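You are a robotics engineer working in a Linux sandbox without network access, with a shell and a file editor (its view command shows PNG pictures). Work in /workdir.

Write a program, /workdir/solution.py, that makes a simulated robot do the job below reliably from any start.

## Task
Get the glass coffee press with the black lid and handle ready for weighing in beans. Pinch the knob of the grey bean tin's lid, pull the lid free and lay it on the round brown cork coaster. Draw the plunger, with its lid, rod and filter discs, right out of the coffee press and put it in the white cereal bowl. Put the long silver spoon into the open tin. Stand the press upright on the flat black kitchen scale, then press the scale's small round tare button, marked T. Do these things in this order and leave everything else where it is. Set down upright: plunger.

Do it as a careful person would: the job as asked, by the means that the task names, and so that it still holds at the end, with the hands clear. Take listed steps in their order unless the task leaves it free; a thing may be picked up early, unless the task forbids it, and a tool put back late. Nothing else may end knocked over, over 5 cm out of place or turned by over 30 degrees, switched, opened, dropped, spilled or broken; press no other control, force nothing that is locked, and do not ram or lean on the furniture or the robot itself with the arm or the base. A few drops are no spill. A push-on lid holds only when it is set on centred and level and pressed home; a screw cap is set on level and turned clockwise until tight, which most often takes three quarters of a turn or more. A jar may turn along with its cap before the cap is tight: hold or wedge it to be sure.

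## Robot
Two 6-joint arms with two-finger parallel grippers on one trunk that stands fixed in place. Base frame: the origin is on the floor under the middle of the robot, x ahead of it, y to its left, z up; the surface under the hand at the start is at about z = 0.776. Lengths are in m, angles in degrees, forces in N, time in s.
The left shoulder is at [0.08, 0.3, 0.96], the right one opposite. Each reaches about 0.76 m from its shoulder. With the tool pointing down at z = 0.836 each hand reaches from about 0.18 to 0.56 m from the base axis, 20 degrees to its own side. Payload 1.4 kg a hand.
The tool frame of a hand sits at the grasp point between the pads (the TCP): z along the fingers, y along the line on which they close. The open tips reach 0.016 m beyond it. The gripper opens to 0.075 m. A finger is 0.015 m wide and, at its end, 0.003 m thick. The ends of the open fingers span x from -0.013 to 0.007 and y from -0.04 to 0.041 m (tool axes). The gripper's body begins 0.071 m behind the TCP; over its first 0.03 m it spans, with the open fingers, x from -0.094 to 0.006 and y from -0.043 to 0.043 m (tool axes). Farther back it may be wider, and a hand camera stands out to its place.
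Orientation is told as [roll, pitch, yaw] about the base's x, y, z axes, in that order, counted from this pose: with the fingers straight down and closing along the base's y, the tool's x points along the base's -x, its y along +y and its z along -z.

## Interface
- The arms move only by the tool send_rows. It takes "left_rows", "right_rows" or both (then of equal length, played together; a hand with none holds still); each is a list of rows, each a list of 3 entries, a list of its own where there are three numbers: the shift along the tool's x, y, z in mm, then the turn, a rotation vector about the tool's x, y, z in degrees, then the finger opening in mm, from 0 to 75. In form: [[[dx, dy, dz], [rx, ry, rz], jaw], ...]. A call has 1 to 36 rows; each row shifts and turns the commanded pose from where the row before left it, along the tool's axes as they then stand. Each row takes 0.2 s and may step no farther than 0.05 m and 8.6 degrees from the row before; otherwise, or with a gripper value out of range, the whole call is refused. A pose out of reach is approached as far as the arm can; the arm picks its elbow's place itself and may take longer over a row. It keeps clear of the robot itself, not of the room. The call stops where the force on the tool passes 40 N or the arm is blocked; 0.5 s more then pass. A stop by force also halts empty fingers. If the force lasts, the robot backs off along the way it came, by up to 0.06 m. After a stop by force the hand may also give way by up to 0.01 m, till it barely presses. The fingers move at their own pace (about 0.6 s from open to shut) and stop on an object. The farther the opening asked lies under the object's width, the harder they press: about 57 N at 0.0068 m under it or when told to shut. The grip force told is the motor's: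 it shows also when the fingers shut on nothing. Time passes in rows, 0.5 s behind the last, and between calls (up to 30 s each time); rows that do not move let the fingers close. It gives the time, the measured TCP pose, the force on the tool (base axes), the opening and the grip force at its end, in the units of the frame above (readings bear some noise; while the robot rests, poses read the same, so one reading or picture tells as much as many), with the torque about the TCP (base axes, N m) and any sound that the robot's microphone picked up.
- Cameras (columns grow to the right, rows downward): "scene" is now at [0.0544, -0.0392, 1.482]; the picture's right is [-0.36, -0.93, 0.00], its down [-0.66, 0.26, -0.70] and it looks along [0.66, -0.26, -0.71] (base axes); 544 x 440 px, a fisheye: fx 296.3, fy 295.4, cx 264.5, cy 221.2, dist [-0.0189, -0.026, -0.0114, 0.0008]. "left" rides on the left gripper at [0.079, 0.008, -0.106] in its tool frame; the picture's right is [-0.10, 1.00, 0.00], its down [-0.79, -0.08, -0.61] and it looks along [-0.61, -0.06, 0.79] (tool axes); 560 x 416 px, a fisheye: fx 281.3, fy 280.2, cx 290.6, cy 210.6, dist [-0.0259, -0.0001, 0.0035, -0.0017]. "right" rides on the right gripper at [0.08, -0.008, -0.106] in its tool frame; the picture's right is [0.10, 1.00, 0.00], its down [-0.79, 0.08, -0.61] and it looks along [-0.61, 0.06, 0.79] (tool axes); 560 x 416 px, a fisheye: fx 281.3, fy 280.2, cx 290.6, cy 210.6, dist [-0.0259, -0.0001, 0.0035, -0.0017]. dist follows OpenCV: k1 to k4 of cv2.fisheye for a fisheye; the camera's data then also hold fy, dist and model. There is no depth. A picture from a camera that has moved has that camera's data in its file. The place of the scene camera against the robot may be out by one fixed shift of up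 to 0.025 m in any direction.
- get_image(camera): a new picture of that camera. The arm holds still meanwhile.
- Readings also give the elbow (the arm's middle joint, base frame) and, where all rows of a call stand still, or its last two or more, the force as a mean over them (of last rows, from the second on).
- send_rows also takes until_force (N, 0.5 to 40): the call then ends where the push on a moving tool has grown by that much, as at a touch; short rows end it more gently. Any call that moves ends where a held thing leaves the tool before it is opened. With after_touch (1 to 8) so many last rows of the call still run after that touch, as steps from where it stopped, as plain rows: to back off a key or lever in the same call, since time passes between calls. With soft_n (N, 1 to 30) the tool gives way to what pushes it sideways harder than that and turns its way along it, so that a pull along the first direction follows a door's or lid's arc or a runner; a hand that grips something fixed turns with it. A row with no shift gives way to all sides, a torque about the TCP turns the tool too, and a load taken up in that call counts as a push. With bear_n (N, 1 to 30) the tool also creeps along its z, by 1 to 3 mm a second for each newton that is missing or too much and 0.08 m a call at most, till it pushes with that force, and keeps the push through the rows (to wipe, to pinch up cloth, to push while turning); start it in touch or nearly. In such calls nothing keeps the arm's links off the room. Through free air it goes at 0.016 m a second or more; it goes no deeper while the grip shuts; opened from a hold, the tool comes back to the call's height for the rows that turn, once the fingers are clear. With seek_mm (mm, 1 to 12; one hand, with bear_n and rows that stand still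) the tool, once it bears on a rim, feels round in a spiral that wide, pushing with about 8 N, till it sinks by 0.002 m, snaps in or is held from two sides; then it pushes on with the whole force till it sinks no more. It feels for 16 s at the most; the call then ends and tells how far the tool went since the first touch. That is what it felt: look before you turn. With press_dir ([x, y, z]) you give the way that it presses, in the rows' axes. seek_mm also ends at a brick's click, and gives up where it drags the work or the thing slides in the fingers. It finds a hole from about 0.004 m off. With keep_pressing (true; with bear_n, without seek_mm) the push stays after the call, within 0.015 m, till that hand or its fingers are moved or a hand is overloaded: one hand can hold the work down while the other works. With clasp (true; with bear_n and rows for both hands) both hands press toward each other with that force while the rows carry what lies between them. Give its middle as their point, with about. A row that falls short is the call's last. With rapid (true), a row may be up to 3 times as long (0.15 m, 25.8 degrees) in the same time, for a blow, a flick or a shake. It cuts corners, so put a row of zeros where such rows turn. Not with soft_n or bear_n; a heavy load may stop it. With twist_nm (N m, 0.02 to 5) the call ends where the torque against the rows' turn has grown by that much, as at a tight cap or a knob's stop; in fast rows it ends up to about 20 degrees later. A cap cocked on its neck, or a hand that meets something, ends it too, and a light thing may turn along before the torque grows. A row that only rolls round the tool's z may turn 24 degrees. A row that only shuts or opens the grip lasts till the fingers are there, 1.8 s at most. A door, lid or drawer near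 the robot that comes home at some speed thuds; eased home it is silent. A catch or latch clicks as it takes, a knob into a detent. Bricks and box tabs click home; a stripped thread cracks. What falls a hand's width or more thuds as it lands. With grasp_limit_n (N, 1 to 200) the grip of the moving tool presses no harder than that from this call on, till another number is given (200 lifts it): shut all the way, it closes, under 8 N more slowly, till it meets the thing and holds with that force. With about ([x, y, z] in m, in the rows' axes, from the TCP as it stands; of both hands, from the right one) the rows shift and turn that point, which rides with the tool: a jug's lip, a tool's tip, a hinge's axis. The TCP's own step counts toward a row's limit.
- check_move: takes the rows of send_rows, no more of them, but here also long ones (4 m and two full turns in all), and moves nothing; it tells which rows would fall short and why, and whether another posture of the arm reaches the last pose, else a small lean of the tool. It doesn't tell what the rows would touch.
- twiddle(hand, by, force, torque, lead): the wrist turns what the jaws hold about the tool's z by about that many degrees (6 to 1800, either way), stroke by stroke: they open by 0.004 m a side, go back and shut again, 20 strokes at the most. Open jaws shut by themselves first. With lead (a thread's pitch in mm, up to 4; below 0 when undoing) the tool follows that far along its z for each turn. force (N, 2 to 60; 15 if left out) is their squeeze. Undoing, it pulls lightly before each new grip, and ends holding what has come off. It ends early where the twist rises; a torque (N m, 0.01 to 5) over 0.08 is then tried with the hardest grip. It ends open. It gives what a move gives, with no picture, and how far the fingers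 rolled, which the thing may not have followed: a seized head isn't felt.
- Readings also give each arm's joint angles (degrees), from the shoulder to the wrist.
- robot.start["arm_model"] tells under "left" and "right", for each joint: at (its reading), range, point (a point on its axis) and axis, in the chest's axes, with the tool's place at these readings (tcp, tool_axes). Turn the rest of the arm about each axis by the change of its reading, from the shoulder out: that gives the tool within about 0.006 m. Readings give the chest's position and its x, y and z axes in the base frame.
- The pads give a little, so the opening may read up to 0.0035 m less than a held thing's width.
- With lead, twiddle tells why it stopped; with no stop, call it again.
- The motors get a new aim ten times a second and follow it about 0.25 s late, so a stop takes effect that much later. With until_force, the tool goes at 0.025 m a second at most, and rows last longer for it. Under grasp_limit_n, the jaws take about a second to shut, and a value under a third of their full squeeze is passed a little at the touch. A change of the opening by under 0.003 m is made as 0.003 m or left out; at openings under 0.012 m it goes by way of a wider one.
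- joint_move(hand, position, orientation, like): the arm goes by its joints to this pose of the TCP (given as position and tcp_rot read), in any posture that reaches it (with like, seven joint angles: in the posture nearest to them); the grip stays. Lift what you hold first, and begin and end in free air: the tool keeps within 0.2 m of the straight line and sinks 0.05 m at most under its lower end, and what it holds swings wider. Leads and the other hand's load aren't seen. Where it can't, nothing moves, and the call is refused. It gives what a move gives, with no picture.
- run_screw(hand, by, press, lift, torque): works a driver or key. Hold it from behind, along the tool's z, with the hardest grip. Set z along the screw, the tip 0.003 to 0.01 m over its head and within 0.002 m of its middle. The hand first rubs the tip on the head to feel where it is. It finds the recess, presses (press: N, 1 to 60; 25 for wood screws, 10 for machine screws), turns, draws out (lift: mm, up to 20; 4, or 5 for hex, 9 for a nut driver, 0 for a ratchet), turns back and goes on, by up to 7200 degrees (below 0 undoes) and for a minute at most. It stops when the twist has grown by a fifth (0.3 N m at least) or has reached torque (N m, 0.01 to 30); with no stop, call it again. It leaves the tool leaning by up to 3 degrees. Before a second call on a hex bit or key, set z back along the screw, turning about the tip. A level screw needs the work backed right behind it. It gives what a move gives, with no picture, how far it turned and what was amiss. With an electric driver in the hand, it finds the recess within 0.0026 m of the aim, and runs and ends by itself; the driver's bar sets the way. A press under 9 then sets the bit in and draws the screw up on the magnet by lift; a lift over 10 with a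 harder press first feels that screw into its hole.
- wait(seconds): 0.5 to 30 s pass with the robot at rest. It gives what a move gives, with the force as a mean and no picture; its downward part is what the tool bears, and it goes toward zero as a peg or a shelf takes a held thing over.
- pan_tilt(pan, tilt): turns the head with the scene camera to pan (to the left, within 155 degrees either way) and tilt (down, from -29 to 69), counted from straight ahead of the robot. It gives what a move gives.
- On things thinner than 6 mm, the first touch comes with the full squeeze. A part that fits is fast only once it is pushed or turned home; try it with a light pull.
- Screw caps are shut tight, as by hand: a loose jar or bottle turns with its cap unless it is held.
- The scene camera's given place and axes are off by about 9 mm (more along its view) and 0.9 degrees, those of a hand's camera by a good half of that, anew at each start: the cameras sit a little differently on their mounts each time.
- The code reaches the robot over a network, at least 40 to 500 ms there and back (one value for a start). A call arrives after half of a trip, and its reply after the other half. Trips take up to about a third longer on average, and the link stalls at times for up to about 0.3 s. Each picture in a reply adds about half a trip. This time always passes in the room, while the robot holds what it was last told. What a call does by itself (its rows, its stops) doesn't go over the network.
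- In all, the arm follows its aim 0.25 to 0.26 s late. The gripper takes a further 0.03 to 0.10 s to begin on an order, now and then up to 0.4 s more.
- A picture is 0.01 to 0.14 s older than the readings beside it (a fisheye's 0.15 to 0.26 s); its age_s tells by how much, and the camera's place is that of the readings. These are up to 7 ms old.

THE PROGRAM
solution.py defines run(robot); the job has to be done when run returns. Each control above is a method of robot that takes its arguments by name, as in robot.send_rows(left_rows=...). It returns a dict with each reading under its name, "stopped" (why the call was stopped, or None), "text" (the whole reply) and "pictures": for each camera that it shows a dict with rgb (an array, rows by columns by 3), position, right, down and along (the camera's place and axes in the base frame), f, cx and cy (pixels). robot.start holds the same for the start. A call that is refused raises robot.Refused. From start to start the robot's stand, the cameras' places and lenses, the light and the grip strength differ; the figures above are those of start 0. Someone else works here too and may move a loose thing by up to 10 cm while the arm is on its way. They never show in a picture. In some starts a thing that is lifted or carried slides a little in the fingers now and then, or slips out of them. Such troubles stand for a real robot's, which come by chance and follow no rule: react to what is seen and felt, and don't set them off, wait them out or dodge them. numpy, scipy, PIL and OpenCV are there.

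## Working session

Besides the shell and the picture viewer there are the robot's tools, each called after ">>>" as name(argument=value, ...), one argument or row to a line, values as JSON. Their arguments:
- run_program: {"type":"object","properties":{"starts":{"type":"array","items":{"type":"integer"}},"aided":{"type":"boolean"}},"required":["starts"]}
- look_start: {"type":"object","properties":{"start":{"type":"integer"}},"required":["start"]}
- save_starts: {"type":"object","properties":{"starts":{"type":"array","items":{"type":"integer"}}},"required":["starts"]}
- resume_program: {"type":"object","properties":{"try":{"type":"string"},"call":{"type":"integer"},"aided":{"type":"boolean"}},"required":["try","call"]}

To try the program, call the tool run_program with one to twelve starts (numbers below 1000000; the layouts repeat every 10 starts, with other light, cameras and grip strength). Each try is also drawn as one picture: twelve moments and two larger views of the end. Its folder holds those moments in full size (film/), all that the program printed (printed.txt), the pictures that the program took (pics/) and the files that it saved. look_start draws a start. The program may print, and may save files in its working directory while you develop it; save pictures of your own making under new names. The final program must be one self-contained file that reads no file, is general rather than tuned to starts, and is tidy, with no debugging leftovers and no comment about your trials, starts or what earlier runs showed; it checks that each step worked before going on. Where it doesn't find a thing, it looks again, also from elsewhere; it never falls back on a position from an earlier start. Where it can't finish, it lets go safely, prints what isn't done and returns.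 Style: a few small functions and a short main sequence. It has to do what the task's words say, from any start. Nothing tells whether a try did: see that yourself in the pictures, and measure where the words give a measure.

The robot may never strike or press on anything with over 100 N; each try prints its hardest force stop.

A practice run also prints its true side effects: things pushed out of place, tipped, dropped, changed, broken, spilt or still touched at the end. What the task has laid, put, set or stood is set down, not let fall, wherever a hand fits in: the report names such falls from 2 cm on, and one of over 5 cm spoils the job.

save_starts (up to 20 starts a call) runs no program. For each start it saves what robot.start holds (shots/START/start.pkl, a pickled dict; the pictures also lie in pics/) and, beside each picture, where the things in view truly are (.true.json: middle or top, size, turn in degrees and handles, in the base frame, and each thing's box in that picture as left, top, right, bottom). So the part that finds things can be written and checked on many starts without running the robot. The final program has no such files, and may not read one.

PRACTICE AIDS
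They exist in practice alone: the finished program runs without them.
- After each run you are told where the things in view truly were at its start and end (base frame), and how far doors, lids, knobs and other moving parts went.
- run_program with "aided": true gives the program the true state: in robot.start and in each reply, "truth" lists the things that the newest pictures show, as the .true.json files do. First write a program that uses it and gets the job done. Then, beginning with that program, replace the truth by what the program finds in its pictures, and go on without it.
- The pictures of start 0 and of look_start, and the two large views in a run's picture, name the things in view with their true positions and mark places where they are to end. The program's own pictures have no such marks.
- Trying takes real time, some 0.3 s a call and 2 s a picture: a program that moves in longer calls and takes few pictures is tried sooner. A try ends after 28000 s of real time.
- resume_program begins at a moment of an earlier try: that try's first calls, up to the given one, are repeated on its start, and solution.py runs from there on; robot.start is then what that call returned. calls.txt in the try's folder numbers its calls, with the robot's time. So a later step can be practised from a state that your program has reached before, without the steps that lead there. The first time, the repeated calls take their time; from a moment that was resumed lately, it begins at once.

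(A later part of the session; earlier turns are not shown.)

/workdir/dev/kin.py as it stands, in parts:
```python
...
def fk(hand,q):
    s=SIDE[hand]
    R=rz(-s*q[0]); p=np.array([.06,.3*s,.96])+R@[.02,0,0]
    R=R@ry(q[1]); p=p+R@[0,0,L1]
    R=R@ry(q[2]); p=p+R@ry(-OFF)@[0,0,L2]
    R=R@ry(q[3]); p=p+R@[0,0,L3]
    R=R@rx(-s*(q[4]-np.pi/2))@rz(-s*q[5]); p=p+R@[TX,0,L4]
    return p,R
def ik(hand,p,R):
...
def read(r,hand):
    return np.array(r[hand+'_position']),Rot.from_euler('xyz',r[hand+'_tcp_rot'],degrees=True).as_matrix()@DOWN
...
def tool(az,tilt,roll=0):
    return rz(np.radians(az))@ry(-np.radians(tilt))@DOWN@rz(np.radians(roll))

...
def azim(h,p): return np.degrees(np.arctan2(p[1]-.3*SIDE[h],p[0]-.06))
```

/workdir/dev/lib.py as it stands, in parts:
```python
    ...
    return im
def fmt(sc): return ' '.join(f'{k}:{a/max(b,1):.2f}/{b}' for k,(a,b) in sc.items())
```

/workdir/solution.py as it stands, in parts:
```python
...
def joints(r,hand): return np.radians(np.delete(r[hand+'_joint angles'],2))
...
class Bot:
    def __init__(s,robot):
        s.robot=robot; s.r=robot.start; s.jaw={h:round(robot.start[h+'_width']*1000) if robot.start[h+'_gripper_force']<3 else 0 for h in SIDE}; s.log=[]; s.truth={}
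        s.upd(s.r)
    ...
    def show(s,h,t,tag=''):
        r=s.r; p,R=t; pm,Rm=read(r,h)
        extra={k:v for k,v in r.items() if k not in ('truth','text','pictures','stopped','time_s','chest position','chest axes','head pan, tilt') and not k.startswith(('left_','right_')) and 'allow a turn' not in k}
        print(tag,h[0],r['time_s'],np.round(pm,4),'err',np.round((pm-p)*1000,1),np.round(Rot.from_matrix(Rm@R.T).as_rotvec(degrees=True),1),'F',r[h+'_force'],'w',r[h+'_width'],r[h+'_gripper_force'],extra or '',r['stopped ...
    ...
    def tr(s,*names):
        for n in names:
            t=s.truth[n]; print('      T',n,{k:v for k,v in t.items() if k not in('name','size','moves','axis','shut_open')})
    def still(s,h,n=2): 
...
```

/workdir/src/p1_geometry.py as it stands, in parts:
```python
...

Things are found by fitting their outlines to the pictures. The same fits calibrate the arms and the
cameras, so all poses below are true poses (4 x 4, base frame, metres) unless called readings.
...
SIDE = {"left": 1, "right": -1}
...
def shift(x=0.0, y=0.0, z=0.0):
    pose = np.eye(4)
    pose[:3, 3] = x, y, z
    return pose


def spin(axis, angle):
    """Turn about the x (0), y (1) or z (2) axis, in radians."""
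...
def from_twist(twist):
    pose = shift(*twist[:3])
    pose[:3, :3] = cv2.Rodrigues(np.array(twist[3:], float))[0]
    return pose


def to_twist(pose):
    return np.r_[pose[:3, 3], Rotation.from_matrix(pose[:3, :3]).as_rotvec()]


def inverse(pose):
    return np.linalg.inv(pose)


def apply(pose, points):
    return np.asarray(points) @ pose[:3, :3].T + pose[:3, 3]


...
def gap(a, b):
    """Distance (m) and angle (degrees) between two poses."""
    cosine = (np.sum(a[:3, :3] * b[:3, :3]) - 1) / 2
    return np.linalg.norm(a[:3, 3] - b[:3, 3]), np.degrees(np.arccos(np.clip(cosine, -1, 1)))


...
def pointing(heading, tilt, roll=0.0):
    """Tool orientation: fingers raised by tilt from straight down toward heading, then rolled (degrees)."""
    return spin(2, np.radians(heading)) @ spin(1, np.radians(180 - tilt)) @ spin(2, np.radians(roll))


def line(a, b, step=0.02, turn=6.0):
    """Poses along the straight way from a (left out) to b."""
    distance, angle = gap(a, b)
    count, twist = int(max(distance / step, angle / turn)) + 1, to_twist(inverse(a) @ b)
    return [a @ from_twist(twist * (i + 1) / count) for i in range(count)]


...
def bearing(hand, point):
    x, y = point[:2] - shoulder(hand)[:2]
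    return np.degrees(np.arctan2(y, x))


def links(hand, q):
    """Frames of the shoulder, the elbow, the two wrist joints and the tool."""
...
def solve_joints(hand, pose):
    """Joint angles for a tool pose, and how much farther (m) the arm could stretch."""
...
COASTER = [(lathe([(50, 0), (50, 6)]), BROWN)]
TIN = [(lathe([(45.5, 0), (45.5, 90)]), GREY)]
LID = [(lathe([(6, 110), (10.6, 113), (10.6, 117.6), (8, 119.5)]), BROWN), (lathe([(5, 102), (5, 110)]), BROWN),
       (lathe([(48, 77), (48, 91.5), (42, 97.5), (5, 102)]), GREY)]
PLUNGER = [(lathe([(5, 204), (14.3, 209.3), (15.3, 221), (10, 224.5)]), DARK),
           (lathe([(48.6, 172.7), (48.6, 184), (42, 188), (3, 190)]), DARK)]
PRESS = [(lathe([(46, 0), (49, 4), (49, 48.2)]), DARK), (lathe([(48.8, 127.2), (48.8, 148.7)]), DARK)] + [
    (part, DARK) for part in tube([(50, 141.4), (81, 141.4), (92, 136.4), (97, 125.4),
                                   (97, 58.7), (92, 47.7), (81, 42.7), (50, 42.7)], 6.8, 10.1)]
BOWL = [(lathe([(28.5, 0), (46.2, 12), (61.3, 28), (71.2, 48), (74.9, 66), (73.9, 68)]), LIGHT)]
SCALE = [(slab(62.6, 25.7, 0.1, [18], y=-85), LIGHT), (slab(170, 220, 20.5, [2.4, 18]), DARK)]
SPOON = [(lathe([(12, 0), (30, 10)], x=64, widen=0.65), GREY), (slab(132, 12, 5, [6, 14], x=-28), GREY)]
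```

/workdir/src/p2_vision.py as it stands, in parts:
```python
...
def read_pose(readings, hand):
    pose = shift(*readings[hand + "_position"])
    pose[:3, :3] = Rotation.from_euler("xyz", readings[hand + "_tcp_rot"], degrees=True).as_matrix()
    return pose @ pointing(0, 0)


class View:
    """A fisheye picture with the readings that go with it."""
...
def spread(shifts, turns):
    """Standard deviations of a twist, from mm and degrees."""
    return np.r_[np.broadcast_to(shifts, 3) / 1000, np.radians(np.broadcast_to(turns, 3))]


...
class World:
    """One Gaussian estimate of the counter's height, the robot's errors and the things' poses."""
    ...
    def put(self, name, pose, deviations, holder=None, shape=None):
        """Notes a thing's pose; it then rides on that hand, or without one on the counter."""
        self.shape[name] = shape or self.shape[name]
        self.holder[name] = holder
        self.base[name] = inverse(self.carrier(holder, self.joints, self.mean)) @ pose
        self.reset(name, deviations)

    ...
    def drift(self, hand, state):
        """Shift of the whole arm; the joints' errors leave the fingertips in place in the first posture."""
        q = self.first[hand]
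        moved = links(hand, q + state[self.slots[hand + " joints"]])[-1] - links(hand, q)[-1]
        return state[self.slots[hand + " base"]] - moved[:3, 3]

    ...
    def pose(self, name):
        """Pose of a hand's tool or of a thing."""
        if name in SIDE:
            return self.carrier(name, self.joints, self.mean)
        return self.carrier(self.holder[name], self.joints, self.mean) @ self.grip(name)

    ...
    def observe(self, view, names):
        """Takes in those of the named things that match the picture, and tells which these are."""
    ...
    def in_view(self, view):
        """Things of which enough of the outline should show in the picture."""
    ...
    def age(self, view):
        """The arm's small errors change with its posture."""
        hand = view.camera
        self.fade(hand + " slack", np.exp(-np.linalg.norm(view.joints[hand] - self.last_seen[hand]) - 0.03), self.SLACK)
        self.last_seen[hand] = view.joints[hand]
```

```bash
cd /workdir && head -c 1500 runs/005_start3/calls.txt; cat > dev/e4.py <<'EOF'
import sys
def run(robot):
    sys.stdout=open('out.txt','w')
    np.set_printoptions(suppress=True,linewidth=200)
    h='right'; r=robot.start
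    qc=ik(h,*read(r,h))[0]; LOG=[]
    def mv(q1,hold=0):
        nonlocal qc
        P=[fk(h,qc+(q1-qc)*t) for t in np.linspace(0,1,21)]
        n=int(np.ceil(20*max(max(np.linalg.norm(a[0]-b[0])/.02,Rot.from_matrix(a[1].T@b[1]).magnitude()/np.radians(6)) for a,b in zip(P,P[1:]))+1e-6))
        poses=[fk(h,qc+(q1-qc)*t) for t in np.linspace(0,1,n+1)]
        rows=[[(R0.T@(p1-p0)*1000).tolist(),Rot.from_matrix(R0.T@R1).as_rotvec(degrees=True).tolist(),75] for (p0,R0),(p1,R1) in zip(poses,poses[1:])]+[[[0,0,0],[0,0,0],75]]*hold
        for i in range(0,len(rows),36): r=robot.send_rows(right_rows=rows[i:i+36])
        d=np.degrees(q1-qc); qc=q1.copy(); qm=ik(h,*read(r,h))[0]
        print('d',np.round(d,1),'e',np.round(np.degrees(qm-qc),2),np.round((read(r,h)[0]-fk(h,qc)[0])*1000,1),r['right_force'],r['stopped'] or '',[k for k in r if 'reach' in k])
    mv(ik(h,np.array([.4,-.3,1.03]),tool(0,15))[0])
    for P,t in (([.45,-.3,1.1],50),([.72,-.1,1.05],80)):
        q0=ik(h,np.array(P),tool(azim(h,P),t))[0]; mv(q0); print(np.round(np.degrees(q0)))
        mv(q0,3)
        for a in (4,0,-4,0):
            mv(q0+np.radians(a)*np.array([1,-1,1,1,1,1]))
        for a in np.r_[np.arange(-.3,-3,-.3),np.arange(-2.4,0.1,.6)]:
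            mv(q0+np.radians(a)*np.array([1,-1,1,1,1,1]))
    sys.stdout.flush()
EOF
cat dev/kin.py dev/e4.py > solution.py
```

```text
1 2.0 s send_rows
2 4.1 s send_rows
3 6.8 s send_rows
4 9.3 s send_rows
5 10.7 s pan_tilt
6 10.9 s get_image
7 13.7 s send_rows
8 14.9 s wait
9 15.1 s get_image
10 16.6 s send_rows
11 17.8 s wait
12 18.0 s get_image
13 21.0 s send_rows
14 22.1 s wait
15 22.3 s get_image
16 23.7 s send_rows
17 24.9 s wait
18 25.0 s get_image
19 28.0 s send_rows
20 29.2 s wait
21 29.3 s get_image
22 31.1 s send_rows
23 32.3 s wait
24 32.5 s get_image
25 33.6 s send_rows
26 34.8 s wait
27 35.0 s get_image
28 36.6 s send_rows
29 37.7 s wait
30 37.9 s get_image
31 39.3 s send_rows
32 40.5 s wait
33 40.6 s get_image
34 43.8 s send_rows
35 45.0 s wait
36 45.2 s get_image
37 50.5 s send_rows
38 51.7 s wait
39 51.9 s get_image
40 55.6 s send_rows
41 57.3 s send_rows
42 58.5 s wait
43 58.7 s get_image
44 60.6 s send_rows
45 61.8 s wait
46 62.0 s get_image
47 63.7 s send_rows
48 66.6 s send_rows
49 69.1 s send_rows
50 72.8 s send_rows
51 74.0 s wait
52 74.2 s get_image
53 77.3 s send_rows
54 78.5 s wait
55 78.7 s get_image
56 82.0 s send_rows
57 83.1 s wait
58 83.3 s get_image
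59 84.9 s send_rows
60 86.1 s wait
61 86.3 s get_image
62 88.2 s send_rows
63 89.4 s wait
64 89.6 s get_image
65 91.6 s send_rows
66 92.7 s wait
67 92.9 s get_image
```

>>> run_program(
  starts=[0,3],
  aided=true,
)

```text
start 0: the program ran to its end; ended at 52 s after 43 calls; force stops 0; side effects: none; picture: runs/008_start0/film.png
truly, at the start (base frame, m): bean tin middle [0.44, 0.135, 0.821], turned -94.0 degrees; plunger middle [0.424, -0.085, 0.899], turned -94.0 degrees; cereal bowl middle [0.441, -0.267, 0.81], turned -94.0 degrees; spoon middle [0.529, 0.259, 0.784], turned -94.0 degrees; coffee press middle [0.422, -0.112, 0.862], turned -94.0 degrees; kitchen scale pan top [0.667, -0.032, 0.794], turned -94.0 degrees; kitchen scale tare button middle [0.559, -0.079, 0.795], slid to -0.0 (shut 0.0, open 0.002); coaster middle [0.363, 0.26, 0.779], turned -94.0 degrees; lid middle [0.44, 0.135, 0.874], turned -94.0 degrees; mug middle [0.424, -0.516, 0.823], turned -154.0 degrees; top cutlery unit drawer middle [0.5, -0.415, 0.656], slid to 0.0 (shut 0.0, open 0.437); kettle middle [0.635, -0.443, 0.889], turned -114.0 degrees; kettle base middle [0.648, -0.415, 0.787], turned -114.0 degrees; kettle lid middle [0.647, -0.418, 0.99], turned to -0.0 degrees (shut 0.0, open 82.0); kitchen scale middle [0.649, -0.031, 0.785], turned -94.0 degrees; second cutlery unit drawer middle [0.5, -0.415, 0.527], slid to 0.0 (shut 0.0, open 0.437)
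truly, at the end (base frame, m): bean tin middle [0.44, 0.135, 0.821], turned -94.0 degrees; plunger middle [0.424, -0.085, 0.899], turned -94.0 degrees; cereal bowl middle [0.441, -0.267, 0.81], turned -94.0 degrees; spoon middle [0.529, 0.259, 0.784], turned -94.0 degrees; coffee press middle [0.422, -0.112, 0.862], turned -94.0 degrees; kitchen scale pan top [0.667, -0.032, 0.794], turned -94.0 degrees; kitchen scale tare button middle [0.559, -0.079, 0.795], slid to -0.0 (shut 0.0, open 0.002); coaster middle [0.363, 0.26, 0.779], turned -94.0 degrees; lid middle [0.44, 0.135, 0.874], turned -94.0 degrees; kettle base plug middle [0.846, -0.325, 0.946], turned -94.0 degrees; kitchen scale middle [0.649, -0.031, 0.785], turned -94.0 degrees; kettle lid middle [0.647, -0.418, 0.99], turned to -0.0 degrees (shut 0.0, open 82.0); kettle base cord middle [0.806, -0.346, 0.814]; kettle middle [0.635, -0.443, 0.889], turned -114.0 degrees; clear plastic bag middle [0.576, 0.656, 0.776], its own corners [[0.439, 0.809, 0.778], [0.456, 0.484, 0.777], [0.713, 0.498, 0.778], [0.697, 0.822, 0.778]], 100% lying open; kettle base middle [0.648, -0.415, 0.787], turned -114.0 degrees
truly, parts that move: kitchen scale tare button slides from 0 (shut) to 2 (open) mm: -0 at the start, -0 to -0 on the way, -0 at the end; top cutlery unit drawer slides from 0 (shut) to 437 (open) mm: 0 at the start, 0 to 0 on the way, 0 at the end; kettle lid turns from 0 (shut) to 82 (open) degrees: -0 at the start, -0 to -0 on the way, -0 at the end; second cutlery unit drawer slides from 0 (shut) to 437 (open) mm: 0 at the start, 0 to 0 on the way, 0 at the end

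start 3: the program ran to its end; ended at 49 s after 43 calls; force stops 0; side effects: none; picture: runs/008_start3/film.png
truly, at the start (base frame, m): bean tin middle [0.472, 0.111, 0.814], turned -96.0 degrees; plunger middle [0.451, -0.108, 0.892], turned -96.0 degrees; cereal bowl middle [0.463, -0.29, 0.803], turned -96.0 degrees; spoon middle [0.564, 0.233, 0.777], turned -96.0 degrees; coffee press middle [0.448, -0.135, 0.855], turned -96.0 degrees; kitchen scale pan top [0.694, -0.062, 0.787], turned -96.0 degrees; kitchen scale tare button middle [0.585, -0.106, 0.788], slid to -0.0 (shut 0.0, open 0.002); coaster middle [0.399, 0.239, 0.772], turned -96.0 degrees; lid middle [0.472, 0.111, 0.867], turned -96.0 degrees; mug middle [0.438, -0.539, 0.816], turned -156.0 degrees; top cutlery unit drawer middle [0.517, -0.44, 0.649], slid to 0.0 (shut 0.0, open 0.437); kettle middle [0.651, -0.472, 0.882], turned -116.0 degrees; kettle lid middle [0.664, -0.447, 0.983], turned to -0.0 degrees (shut 0.0, open 82.0); kettle base middle [0.665, -0.444, 0.78], turned -116.0 degrees; kitchen scale middle [0.676, -0.06, 0.778], turned -96.0 degrees; second cutlery unit drawer middle [0.517, -0.44, 0.52], slid to 0.0 (shut 0.0, open 0.437)
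truly, at the end (base frame, m): bean tin middle [0.472, 0.111, 0.814], turned -96.0 degrees; plunger middle [0.451, -0.108, 0.892], turned -96.0 degrees; cereal bowl middle [0.463, -0.29, 0.803], turned -96.0 degrees; spoon middle [0.564, 0.233, 0.777], turned -96.0 degrees; coffee press middle [0.448, -0.135, 0.855], turned -96.0 degrees; kitchen scale pan top [0.694, -0.062, 0.787], turned -96.0 degrees; kitchen scale tare button middle [0.585, -0.106, 0.788], slid to -0.0 (shut 0.0, open 0.002); coaster middle [0.399, 0.239, 0.772], turned -96.0 degrees; lid middle [0.472, 0.111, 0.867], turned -96.0 degrees; kitchen scale middle [0.676, -0.06, 0.778], turned -96.0 degrees; kettle base plug middle [0.866, -0.36, 0.939], turned -96.0 degrees; kettle lid middle [0.664, -0.447, 0.983], turned to -0.0 degrees (shut 0.0, open 82.0); kettle base cord middle [0.825, -0.38, 0.807]; kettle middle [0.651, -0.472, 0.882], turned -116.0 degrees; clear plastic bag middle [0.623, 0.628, 0.769], its own corners [[0.491, 0.785, 0.771], [0.498, 0.46, 0.77], [0.756, 0.466, 0.771], [0.748, 0.791, 0.771]], 100% lying open; kettle base middle [0.665, -0.444, 0.78], turned -116.0 degrees
truly, parts that move: kitchen scale tare button slides from 0 (shut) to 2 (open) mm: -0 at the start, -0 to -0 on the way, -0 at the end; top cutlery unit drawer slides from 0 (shut) to 437 (open) mm: 0 at the start, 0 to 0 on the way, 0 at the end; kettle lid turns from 0 (shut) to 82 (open) degrees: -0 at the start, -0 to -0 on the way, -0 at the end; second cutlery unit drawer slides from 0 (shut) to 437 (open) mm: 0 at the start, 0 to 0 on the way, 0 at the end
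```

```bash
cd /workdir && cat runs/008_start0/out.txt; tail -22 runs/008_start3/out.txt
```

```text
d [ -0.3 -15.  -14.2  13.8  -0.3   0.2] e [ 0.32  0.5   0.93 -0.74  0.23  0.11] [ 0.6  1.3 -6.9] [-2.0, -0.2, -4.8]  []
d [  0.  -18.2  15.7 -32.5   0.    0. ] e [ 0.06  0.65 -1.04  0.89  0.07 -0.02] [0.9 0.2 0.6] [2.7, 0.2, 2.1]  []
[ 0. -6. 95. 41. 90.  0.]
d [0. 0. 0. 0. 0. 0.] e [ 0.08  0.65 -1.04  0.89  0.09 -0.01] [0.9 0.3 0.6] [3.1, -0.6, 2.6]  []
d [ 4. -4.  4.  4.  4.  4.] e [ 0.02  0.54 -0.55 -0.56 -0.03 -0.35] [4.4 0.2 1.9] [4.1, -0.7, 3.6]  []
d [-4.  4. -4. -4. -4. -4.] e [ 0.23 -0.06  0.35  0.52  0.35  0.48] [-2.6  0.9 -3.4] [-3.6, 1.3, -4.4]  []
d [-4.  4. -4. -4. -4. -4.] e [ 0.42 -0.11  0.09  0.68  0.52  0.37] [-2.5  2.  -1.9] [-5.3, 1.5, -5.3]  []
d [ 4. -4.  4.  4.  4.  4.] e [-0.03  0.17 -0.05 -0.72 -0.18 -0.15] [2.9 0.2 1.2] [4.8, -1.2, 4.6]  []
d [-0.3  0.3 -0.3 -0.3 -0.3 -0.3] e [ 0.13  0.01  0.05 -0.16  0.02  0.07] [0.4 0.9 0. ] [-1.4, -0.8, -1.4]  []
d [-0.3  0.3 -0.3 -0.3 -0.3 -0.3] e [ 0.18 -0.28  0.38  0.1   0.1   0.27] [-1.8  1.2 -1.1] [-4.4, 0.5, -3.3]  []
d [-0.3  0.3 -0.3 -0.3 -0.3 -0.3] e [ 0.13 -0.36  0.33  0.33  0.04  0.03] [-2.6  0.8 -0.9] [-2.8, 1.0, -1.9]  []
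d [-0.3  0.3 -0.3 -0.3 -0.3 -0.3] e [ 0.33 -0.29  0.25  0.54  0.34  0.33] [-3.   1.6 -1.4] [-5.0, 0.7, -4.0]  []
d [-0.3  0.3 -0.3 -0.3 -0.3 -0.3] e [ 0.21 -0.29  0.31  0.39  0.19 -0.12] [-2.6  0.9 -1.4] [-1.3, 0.7, -1.4]  []
d [-0.3  0.3 -0.3 -0.3 -0.3 -0.3] e [ 0.09 -0.11  0.19  0.63  0.17  0.16] [-2.7  0.3 -2.4] [0.3, 1.5, 0.1]  []
d [-0.3  0.3 -0.3 -0.3 -0.3 -0.3] e [ 0.08 -0.38  0.5   0.51  0.15 -0.09] [-3.6  0.2 -2.4] [-0.5, 1.4, -1.2]  []
d [-0.3  0.3 -0.3 -0.3 -0.3 -0.3] e [ 0.14 -0.11  0.27  0.77  0.27  0.31] [-3.3  0.6 -3.4] [-4.1, 0.8, -2.6]  []
d [-0.3  0.3 -0.3 -0.3 -0.3 -0.3] e [ 0.21 -0.15 -0.05  0.73  0.41  0.07] [-2.6  0.5 -0.7] [1.5, 0.4, 2.3]  []
d [-0.3  0.3 -0.3 -0.3 -0.3 -0.3] e [ 0.09 -0.22  0.14  0.72  0.32  0.25] [-3.1  0.  -1.6] [-3.5, 0.7, -2.9]  []
d [ 0.6 -0.6  0.6  0.6  0.6  0.6] e [-0.2   0.32 -0.4   0.11 -0.02 -0.16] [ 1.2 -1.5  0.3] [0.4, -1.1, 0.8]  []
d [ 0.6 -0.6  0.6  0.6  0.6  0.6] e [-0.25  0.57 -0.43 -0.41 -0.48 -0.44] [ 3.6 -0.9  0.4] [4.0, -1.1, 2.5]  []
d [ 0.6 -0.6  0.6  0.6  0.6  0.6] e [-0.18  0.36 -0.18 -0.77 -0.35 -0.34] [ 3.7 -0.6  1. ] [2.1, -0.2, 2.8]  []
d [ 0.6 -0.6  0.6  0.6  0.6  0.6] e [-0.3   0.68 -0.33 -0.44 -0.46 -0.35] [ 3.8 -1.  -0.9] [-2.2, -1.0, -2.6]  []
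d [ 0.6 -0.6  0.6  0.6  0.6  0.6] e [-0.35  0.69 -0.63 -0.66 -0.47 -0.22] [ 5.2 -1.2  1.7] [3.4, -0.6, 2.5]  []
d [ 16.9  51.9 -34.6 -47.4   0.   -0. ] e [-0.23 -0.81  0.71  0.8  -0.19  0.15] [-2.9 -3.1  0.3] [-11.9, -4.2, -2.7]  []
[17. 46. 60. -6. 90. -0.]
d [0. 0. 0. 0. 0. 0.] e [-0.21 -0.83  0.86  0.57 -0.17  0.16] [-2.9 -2.9  0.2] [-7.2, -2.4, -1.0]  []
d [ 4. -4.  4.  4.  4.  4.] e [-0.07  0.77 -0.38 -0.24 -0.19 -0.16] [ 2.3  0.5 -4.7] [12.6, 4.5, 1.4]  []
d [-4.  4. -4. -4. -4. -4.] e [ 0.23 -0.69  0.36  0.82  0.46  0.36] [-3.3  0.8  1.7] [-9.1, -2.2, -2.0]  []
d [-4.  4. -4. -4. -4. -4.] e [ 0.23 -0.92  0.66  0.85  0.49  0.4 ] [-3.7  0.9  2. ] [-9.8, -2.7, -0.8]  []
d [ 4. -4.  4.  4.  4.  4.] e [-0.18  1.04  0.02 -0.87 -0.48 -0.43] [ 3.  -0.2 -8.9] [5.5, 1.5, -1.7]  []
d [-0.3  0.3 -0.3 -0.3 -0.3 -0.3] e [-0.02  0.83  0.18 -0.12 -0.32 -0.15] [  0.9   0.8 -10.8] [0.9, 0.8, -1.2]  []
d [-0.3  0.3 -0.3 -0.3 -0.3 -0.3] e [ 0.19  0.54  0.47  0.18 -0.    0.02] [ -0.9   2.1 -11. ] [-0.9, -0.4, -2.1]  []
d [-0.3  0.3 -0.3 -0.3 -0.3 -0.3] e [ 0.3   0.24  0.68  0.15  0.14 -0.03] [-1.8  2.8 -9.1] [-2.5, -0.1, -1.9]  []
d [-0.3  0.3 -0.3 -0.3 -0.3 -0.3] e [0.29 0.04 0.02 0.7  0.32 0.28] [-1.7  2.4 -3.5] [1.7, 0.9, -1.1]  []
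d [-0.3  0.3 -0.3 -0.3 -0.3 -0.3] e [ 0.28 -0.3   0.35  0.42  0.21  0.55] [-2.4  2.6 -1.1] [0.1, 1.2, 0.9]  []
d [-0.3  0.3 -0.3 -0.3 -0.3 -0.3] e [ 0.23 -0.49  0.48  0.54  0.4   0.44] [-2.7  1.4 -0.5] [-6.2, -1.1, -1.8]  []
d [-0.3  0.3 -0.3 -0.3 -0.3 -0.3] e [ 0.29 -0.74  0.45  0.65  0.18  0.25] [-3.5  2.3  2.3] [-13.7, -4.3, -2.7]  []
d [-0.3  0.3 -0.3 -0.3 -0.3 -0.3] e [ 0.3  -0.63  0.37  0.13  0.3   0.23] [-2.4  2.4  3.8] [-13.6, -3.5, -3.2]  []
d [-0.3  0.3 -0.3 -0.3 -0.3 -0.3] e [ 0.31 -0.68  0.4   0.46  0.51  0.54] [-2.9  2.   2.8] [-8.3, -0.9, -1.1]  []
d [-0.3  0.3 -0.3 -0.3 -0.3 -0.3] e [ 0.54 -0.71  0.22  0.3   0.77  0.09] [-2.9  3.9  5.3] [-2.5, 0.0, -0.2]  []
d [ 0.6 -0.6  0.6  0.6  0.6  0.6] e [ 0.09 -0.14 -0.28  0.02  0.1  -0.02] [-0.   0.8  3.9] [-4.2, -1.0, -0.2]  []
d [ 0.6 -0.6  0.6  0.6  0.6  0.6] e [-0.26  0.37 -0.48 -0.58 -0.27 -0.21] [ 2.7 -1.9  2. ] [3.6, -1.2, 0.5]  []
d [ 0.6 -0.6  0.6  0.6  0.6  0.6] e [-0.13  0.88 -0.28 -0.5  -0.25 -0.37] [ 2.7 -0.4 -6. ] [7.5, 1.3, 0.1]  []
d [ 0.6 -0.6  0.6  0.6  0.6  0.6] e [-0.08  1.11 -0.34 -0.3  -0.13 -0.4 ] [ 2.8 -0.1 -8.9] [11.8, 3.9, 1.2]  []
d [ 0.6 -0.6  0.6  0.6  0.6  0.6] e [-0.24  1.11 -0.44 -0.57 -0.54 -0.43] [ 3.6 -0.6 -7. ] [7.4, 2.5, 0.3]  []
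d [ 16.9  51.9 -34.6 -47.4   0.   -0. ] e [-0.25 -0.84  0.73 -0.2  -0.1   0.1 ] [-1.4 -3.2  4.4] [0.2, -0.4, 1.5]  []
[17. 46. 60. -6. 90. -0.]
d [0. 0. 0. 0. 0. 0.] e [-0.24 -0.79  0.58  0.01 -0.09  0.09] [-1.4 -3.1  4.3] [-3.2, -1.9, -0.2]  []
d [ 4. -4.  4.  4.  4.  4.] e [-0.17  1.21 -0.98  0.43 -0.4  -0.23] [ 3.1  0.1 -7.4] [11.7, 4.7, 1.9]  []
d [-4.  4. -4. -4. -4. -4.] e [ 0.18 -0.75  0.79  0.16  0.51  0.33] [-2.9  0.1  1.5] [-10.6, -3.3, -2.4]  []
d [-4.  4. -4. -4. -4. -4.] e [ 0.35 -1.03  1.22  0.14  0.6   0.6 ] [-4.1  2.2  1.4] [-9.4, -2.8, -0.9]  []
d [ 4. -4.  4.  4.  4.  4.] e [-0.02  1.18 -0.21 -0.38 -0.33 -0.27] [  2.4   1.3 -10.6] [-0.2, -1.1, -1.8]  []
d [-0.3  0.3 -0.3 -0.3 -0.3 -0.3] e [ 0.05  0.87  0.16  0.07 -0.07  0.11] [  0.6   1.1 -11.8] [1.7, 0.8, -1.6]  []
d [-0.3  0.3 -0.3 -0.3 -0.3 -0.3] e [0.23 0.57 0.15 0.58 0.13 0.19] [ -1.    2.4 -10.2] [-2.1, 0.9, -2.1]  []
d [-0.3  0.3 -0.3 -0.3 -0.3 -0.3] e [0.22 0.39 0.32 0.18 0.32 0.41] [-0.7  1.9 -8. ] [-4.8, -1.5, -2.0]  []
d [-0.3  0.3 -0.3 -0.3 -0.3 -0.3] e [ 0.3  -0.13 -0.2   0.41  0.22  0.45] [-1.4  3.1  1.6] [5.1, 1.3, 0.7]  []
d [-0.3  0.3 -0.3 -0.3 -0.3 -0.3] e [ 0.29 -0.37  0.1   0.25  0.31  0.68] [-1.9  2.7  2.6] [1.1, 0.4, 0.5]  []
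d [-0.3  0.3 -0.3 -0.3 -0.3 -0.3] e [ 0.38 -0.64  0.23  0.61  0.65  0.31] [-2.9  2.3  3.1] [-8.9, -2.3, -2.4]  []
d [-0.3  0.3 -0.3 -0.3 -0.3 -0.3] e [ 0.11 -0.8   0.66  0.01  0.09  0.36] [-2.6  0.7  3.8] [-5.6, -0.5, -0.8]  []
d [-0.3  0.3 -0.3 -0.3 -0.3 -0.3] e [ 0.29 -0.8   0.73  0.41  0.38  0.48] [-3.5  1.9  1.6] [-7.5, -2.3, -1.2]  []
d [-0.3  0.3 -0.3 -0.3 -0.3 -0.3] e [ 0.26 -0.8   0.7   0.29  0.46  0.56] [-3.2  1.5  2.4] [-14.9, -3.3, -2.0]  []
d [-0.3  0.3 -0.3 -0.3 -0.3 -0.3] e [ 0.15 -0.57 -0.   -0.02  0.05  0.38] [-1.4  1.7  6.8] [7.6, 1.6, 2.4]  []
d [ 0.6 -0.6  0.6  0.6  0.6  0.6] e [-0.09  0.03 -0.15 -0.14 -0.18  0.08] [ 0.6 -0.4  1.4] [-5.0, -2.1, -0.2]  []
d [ 0.6 -0.6  0.6  0.6  0.6  0.6] e [-0.19  0.72 -0.72 -0.11 -0.38 -0.37] [ 2.7 -0.8 -2.1] [11.2, 2.2, 1.8]  []
d [ 0.6 -0.6  0.6  0.6  0.6  0.6] e [-0.11  1.17 -0.47 -0.27 -0.14 -0.21] [ 3.1 -0.3 -8.7] [13.9, 3.6, 0.0]  []
d [ 0.6 -0.6  0.6  0.6  0.6  0.6] e [-0.14  1.15 -0.4  -0.28 -0.29 -0.39] [ 3.  -0.3 -9. ] [-1.0, -1.8, -1.7]  []
d [ 0.6 -0.6  0.6  0.6  0.6  0.6] e [-0.2   1.09 -0.07 -0.12 -0.52 -0.16] [  2.1  -0.4 -11.7] [3.4, -0.1, -1.4]  []
```

```bash
cd /workdir && cat > dev/rig0.py <<'EOF'

import sys, pickle, time
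LAST={}
def DEBUG(view,scores): LAST.update(scores)
def fmt(sc): return ' '.join(f'{k}:{a/max(b,1):.2f}/{b}' for k,(a,b) in sc.items())
np.set_printoptions(suppress=True,linewidth=200)
TRUE=dict(press='plunger',tin='bean tin',coaster='coaster',bowl='cereal bowl',scale='kitchen scale',spoon='spoon')
FRICTION=np.radians([0.22,0.6,0.45,0.55,0.35,0.35])
class Rig:
    def __init__(s, robot):
        s.robot, s.readings, s.world = robot, robot.start, World(robot.start)
        s.aim=dict(s.world.joints); s.jaw={h:75 for h in SIDE}; s.truth={}; s.log=[]; s.note(robot.start)
    def note(s,r):
        for x in r.get('truth') or []: s.truth[x['name']]=x
    def call(s, control, **a):
        s.readings=getattr(s.robot,control)(**a); s.note(s.readings)
        s.world.joints={h:solve_joints(h,read_pose(s.readings,h))[0] for h in SIDE}
        return s.readings
    def pic(s,cam,tag=''):
        r=s.robot.get_image(camera=cam); s.note(r)
        s.log.append(dict(cam=cam,tag=tag,pic=r['pictures'][cam],r={k:v for k,v in s.readings.items() if k!='pictures'},truth=dict(s.truth),now=r.get('truth')))
        return View(cam,r['pictures'][cam],s.readings)
    def look(s,cam,tag='',fingers=True):
        s.call('wait',seconds=.5)
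        v=s.pic(cam,tag); w=s.world; LAST.clear()
        if cam in SIDE:
            w.age(v)
            if fingers: w.observe(v,[cam])
        w.observe(v,w.in_view(v)); print('  look',len(s.log)-1,cam,tag,fmt(LAST)); return v
    def qfor(s,h,pose):
        w=s.world
        return solve_joints(h,shift(*-w.drift(h,w.mean))@pose@inverse(from_twist(w.mean[w.slots[h+' slack']])))[0]-w.mean[w.slots[h+' joints']]
    def play(s,h,qs,step=.03,hold=0,**kw):
        poses=[links(h,s.aim[h])[-1]]
        for q in qs:
            P=[links(h,x)[-1] for x in np.linspace(s.aim[h],q,9)]
            n=int(8*max(max(gap(a,b)[0]/step,gap(a,b)[1]/7.5) for a,b in zip(P,P[1:])))+1
            poses+=[links(h,x)[-1] for x in np.linspace(s.aim[h],q,n+1)[1:]]; s.aim[h]=q
        tw=[to_twist(inverse(a)@b) for a,b in zip(poses,poses[1:])]+[np.zeros(6)]*hold
        rows=[[(t[:3]*1000).tolist(),np.degrees(t[3:]).tolist(),s.jaw[h]] for t in tw]
        for i in range(0,len(rows),36):
            r=s.call('send_rows',**{h+'_rows':rows[i:i+36]},**kw)
            odd=[k for k in r if 'reach' in k]
            if r['stopped'] or odd:
                print('STOP',r['stopped'],odd); s.aim[h]=s.world.joints[h]; break
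        ex={k:v for k,v in r.items() if k not in ('truth','text','pictures','stopped','time_s','chest position','chest axes','head pan, tilt') and not k.startswith(('left_','right_')) and 'allow a turn' not in k}
        if ex: print('   extra',ex)
    def show(s,h,pose,tag):
        r=s.readings; P=s.world.pose(h)
        print(tag,r['time_s'],'err',np.round((P-pose)[:3,3]*1000,1),np.round(gap(P,pose)[1],1),'lag',np.round(np.degrees(s.world.joints[h]-s.aim[h]),1),'F',r[h+'_force'],'w',r[h+'_width'],r[h+'_gripper_force'],'q',np.round(np.degrees(s.aim[h])))
    def swing(s,h,pose,tag='swing'):
        s.play(h,[s.qfor(h,pose)]); s.show(h,pose,tag)
    def straight(s,h,pose,step=.015,tag='straight',**kw):
        prev=s.world.joints[h]; lead=s.aim[h]-prev; qs=[]
        for p in line(s.world.pose(h),pose,step):
            q=s.qfor(h,p); d=q-prev; prev=q
            lead=lead+np.clip(FRICTION*np.sign(d)-lead,-2*abs(d),2*abs(d)); qs.append(q+lead)
        s.play(h,qs,step=step*2,**kw); s.show(h,pose,tag)
    def settle(s,h,pose,tol=.0015,n=4):
        for i in range(n):
            if gap(s.world.pose(h),pose)[0]<tol: break
            s.play(h,[s.aim[h]+(s.qfor(h,pose)-s.world.joints[h])],step=.005); s.show(h,pose,' settle')
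    def grip(s,h,jaw,**kw):
        s.jaw[h]=jaw; s.play(h,[],hold=4,**kw); print('grip',s.readings[h+'_width'],s.readings[h+'_gripper_force'])
    def tr(s,*names):
        for n in names:
            t=s.truth[n]; print('      T',n,{k:v for k,v in t.items() if k not in('name','moves','axis','shut_open','box')})
    def seed(s):
        w=s.world; T=s.truth
        for m,sh in dict(press=PLUNGER+PRESS,tin=LID+TIN,coaster=COASTER,bowl=BOWL,scale=SCALE,spoon=SPOON).items():
            if m=='scale':
                t=T['kitchen scale pan']; P=shift(*t['top'][:2],w.counter)@spin(2,np.radians(t['yaw']))@shift(y=-.018)
            else:
                t=T[TRUE[m]]; P=shift(*t['centre'][:2],w.counter)@spin(2,np.radians(t['yaw']))
            w.put(m,P,spread([3,3,.1],[.01,.01,2 if m in('press','scale') else .01]),shape=sh)
    def park(s,h):
        s.swing(h,shift(.25,.5*SIDE[h],1.07)@pointing(40*SIDE[h],30),'park')
    def begin(s):
        sys.stdout=open('out.txt','w',buffering=1)
        for h in SIDE: s.straight(h,shift(z=.13)@s.world.pose(h)@spin(1,-.2),.03); s.park(h)
        s.call('pan_tilt',pan=0,tilt=55); s.pic('scene'); s.seed(); s.look('scene')
    def save(s): pickle.dump(s.log,open('log.pkl','wb'))
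def run(robot):
    b=Rig(robot); b.begin()
    try: main(b,b.world)
    finally: b.save()
EOF
cat > dev/e5.py <<'EOF'
def main(b,w):
    h='left'
    def G(): 
        p=apply(w.pose('tin'),[0,0,.119]); return shift(*p)@pointing(bearing(h,p),25)
    b.swing(h,G()@shift(z=-.12)); b.look(h,'tin far'); b.look('scene')
    b.jaw[h]=50; b.straight(h,G()@shift(z=-.05)); b.look(h,'tin near')
    g=G(); b.straight(h,g,.008); b.settle(h,g); b.pic(h,'at')
    b.grip(h,0); b.pic(h,'shut'); b.tr('lid','bean tin')
    g=w.pose(h); rel=inverse(w.pose('tin'))@g
    for z in (.015,.03,.06):
        b.straight(h,shift(z=z)@g,.005); b.pic('scene','up'); b.tr('lid','bean tin')
    b.pic(h,'up')
    if b.truth['bean tin']['centre'][2]-w.counter>.06: return
    w.shape['tin']=TIN
    p=apply(w.pose('coaster'),[0,0,.119-.076+.006]); g=shift(*p)@pointing(bearing(h,p),25)
    b.straight(h,shift(z=.13)@g); b.straight(h,shift(z=.03)@g); b.settle(h,shift(z=.03)@g); b.pic(h,'over'); b.pic('scene','over'); b.tr('lid')
    b.straight(h,shift(z=-.004)@g,.005); b.pic(h,'down'); b.tr('lid'); b.grip(h,50); b.straight(h,g@shift(z=-.08)); b.pic(h,'off'); b.tr('lid','coaster')
    b.park(h)
    h='right'
    def G(): 
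        p=apply(w.pose('press'),[0,0,.217]); return shift(*p)@pointing(bearing(h,p),50)
    b.swing(h,G()@shift(z=-.12)); b.look(h,'press far'); b.look('scene')
    b.jaw[h]=60; b.straight(h,G()@shift(z=-.05)); b.look(h,'press near')
    g=G(); b.straight(h,g,.008); b.settle(h,g); b.pic(h,'at')
    b.grip(h,0); b.pic(h,'shut'); b.tr('plunger','coffee press')
    g=w.pose(h)
    for z in (.02,.05,.1,.15,.2):
        b.straight(h,shift(z=z)@g,.006); b.pic('scene','up'); b.tr('plunger','coffee press')
        if b.truth['coffee press']['centre'][2]-w.counter>.1: return
    b.pic(h,'up')
    p=apply(w.pose('bowl'),[0,0,.217-.022+.005]); g=shift(*p)@pointing(bearing(h,p),50)
    b.straight(h,shift(z=.2)@g); b.straight(h,shift(z=.08)@g); b.settle(h,shift(z=.08)@g); b.pic(h,'over'); b.pic('scene','over'); b.tr('plunger')
    for z in (.03,.015,0,-.01):
        b.straight(h,shift(z=z)@g,.004); b.pic('scene','down'); b.tr('plunger')
    b.grip(h,70); b.straight(h,g@shift(z=-.08)); b.call('wait',seconds=3); b.pic(h,'off'); b.pic('scene'); b.tr('plunger','cereal bowl')
EOF
cat src/p1_geometry.py src/p2_vision.py dev/rig0.py dev/e5.py > solution.py
```

```text
(no output)
```

>>> run_program(
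  starts=[3],
  aided=true,
)

```text
start 3: the program ran to its end; ended at 117 s after 92 calls; force stops 0; side effects: none; picture: runs/009_start3/film.png
truly, at the start (base frame, m): bean tin middle [0.472, 0.111, 0.814], turned -96.0 degrees; plunger middle [0.451, -0.108, 0.892], turned -96.0 degrees; cereal bowl middle [0.463, -0.29, 0.803], turned -96.0 degrees; spoon middle [0.564, 0.233, 0.777], turned -96.0 degrees; coffee press middle [0.448, -0.135, 0.855], turned -96.0 degrees; kitchen scale pan top [0.694, -0.062, 0.787], turned -96.0 degrees; kitchen scale tare button middle [0.585, -0.106, 0.788], slid to -0.0 (shut 0.0, open 0.002); coaster middle [0.399, 0.239, 0.772], turned -96.0 degrees; lid middle [0.472, 0.111, 0.867], turned -96.0 degrees; mug middle [0.438, -0.539, 0.816], turned -156.0 degrees; top cutlery unit drawer middle [0.517, -0.44, 0.649], slid to 0.0 (shut 0.0, open 0.437); kettle middle [0.651, -0.472, 0.882], turned -116.0 degrees; kettle lid middle [0.664, -0.447, 0.983], turned to -0.0 degrees (shut 0.0, open 82.0); kettle base middle [0.665, -0.444, 0.78], turned -116.0 degrees; kitchen scale middle [0.676, -0.06, 0.778], turned -96.0 degrees; second cutlery unit drawer middle [0.517, -0.44, 0.52], slid to 0.0 (shut 0.0, open 0.437)
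truly, at the end (base frame, m): bean tin middle [0.472, 0.111, 0.814], turned -96.0 degrees; plunger middle [0.465, -0.29, 0.885], turned -121.0 degrees; cereal bowl middle [0.463, -0.29, 0.803], turned -96.0 degrees; spoon middle [0.564, 0.233, 0.777], turned -96.0 degrees; coffee press middle [0.447, -0.135, 0.855], turned -95.0 degrees; kitchen scale pan top [0.694, -0.062, 0.787], turned -96.0 degrees; kitchen scale tare button middle [0.585, -0.106, 0.788], slid to -0.0 (shut 0.0, open 0.002); kettle switch middle [0.554, -0.452, 0.807], turned to 0.0 degrees (shut 0.0, open 14.0); kettle lid middle [0.664, -0.447, 0.983], turned to -0.0 degrees (shut 0.0, open 82.0); mug middle [0.438, -0.539, 0.816], turned -156.0 degrees; kettle middle [0.651, -0.472, 0.882], turned -116.0 degrees; kettle base middle [0.665, -0.444, 0.78], turned -116.0 degrees; lid middle [0.396, 0.243, 0.796], turned -82.0 degrees; top cutlery unit drawer middle [0.517, -0.44, 0.649], slid to 0.0 (shut 0.0, open 0.437); coaster middle [0.402, 0.241, 0.772], turned -96.0 degrees; kitchen scale middle [0.676, -0.06, 0.778], turned -96.0 degrees
truly, parts that move: kitchen scale tare button slides from 0 (shut) to 2 (open) mm: -0 at the start, -0 to -0 on the way, -0 at the end; top cutlery unit drawer slides from 0 (shut) to 437 (open) mm: 0 at the start, 0 to 0 on the way, 0 at the end; kettle lid turns from 0 (shut) to 82 (open) degrees: -0 at the start, -0 to -0 on the way, -0 at the end; second cutlery unit drawer slides from 0 (shut) to 437 (open) mm: 0 at the start, 0 to 0 on the way, 0 at the end; microwave door turns from 0 (shut) to 100 (open) degrees: 0 at the start, 0 to 0 on the way, 0 at the end; kettle switch turns from 0 (shut) to 14 (open) degrees: 0 at the start, 0 to 0 on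 the way, 0 at the end
```

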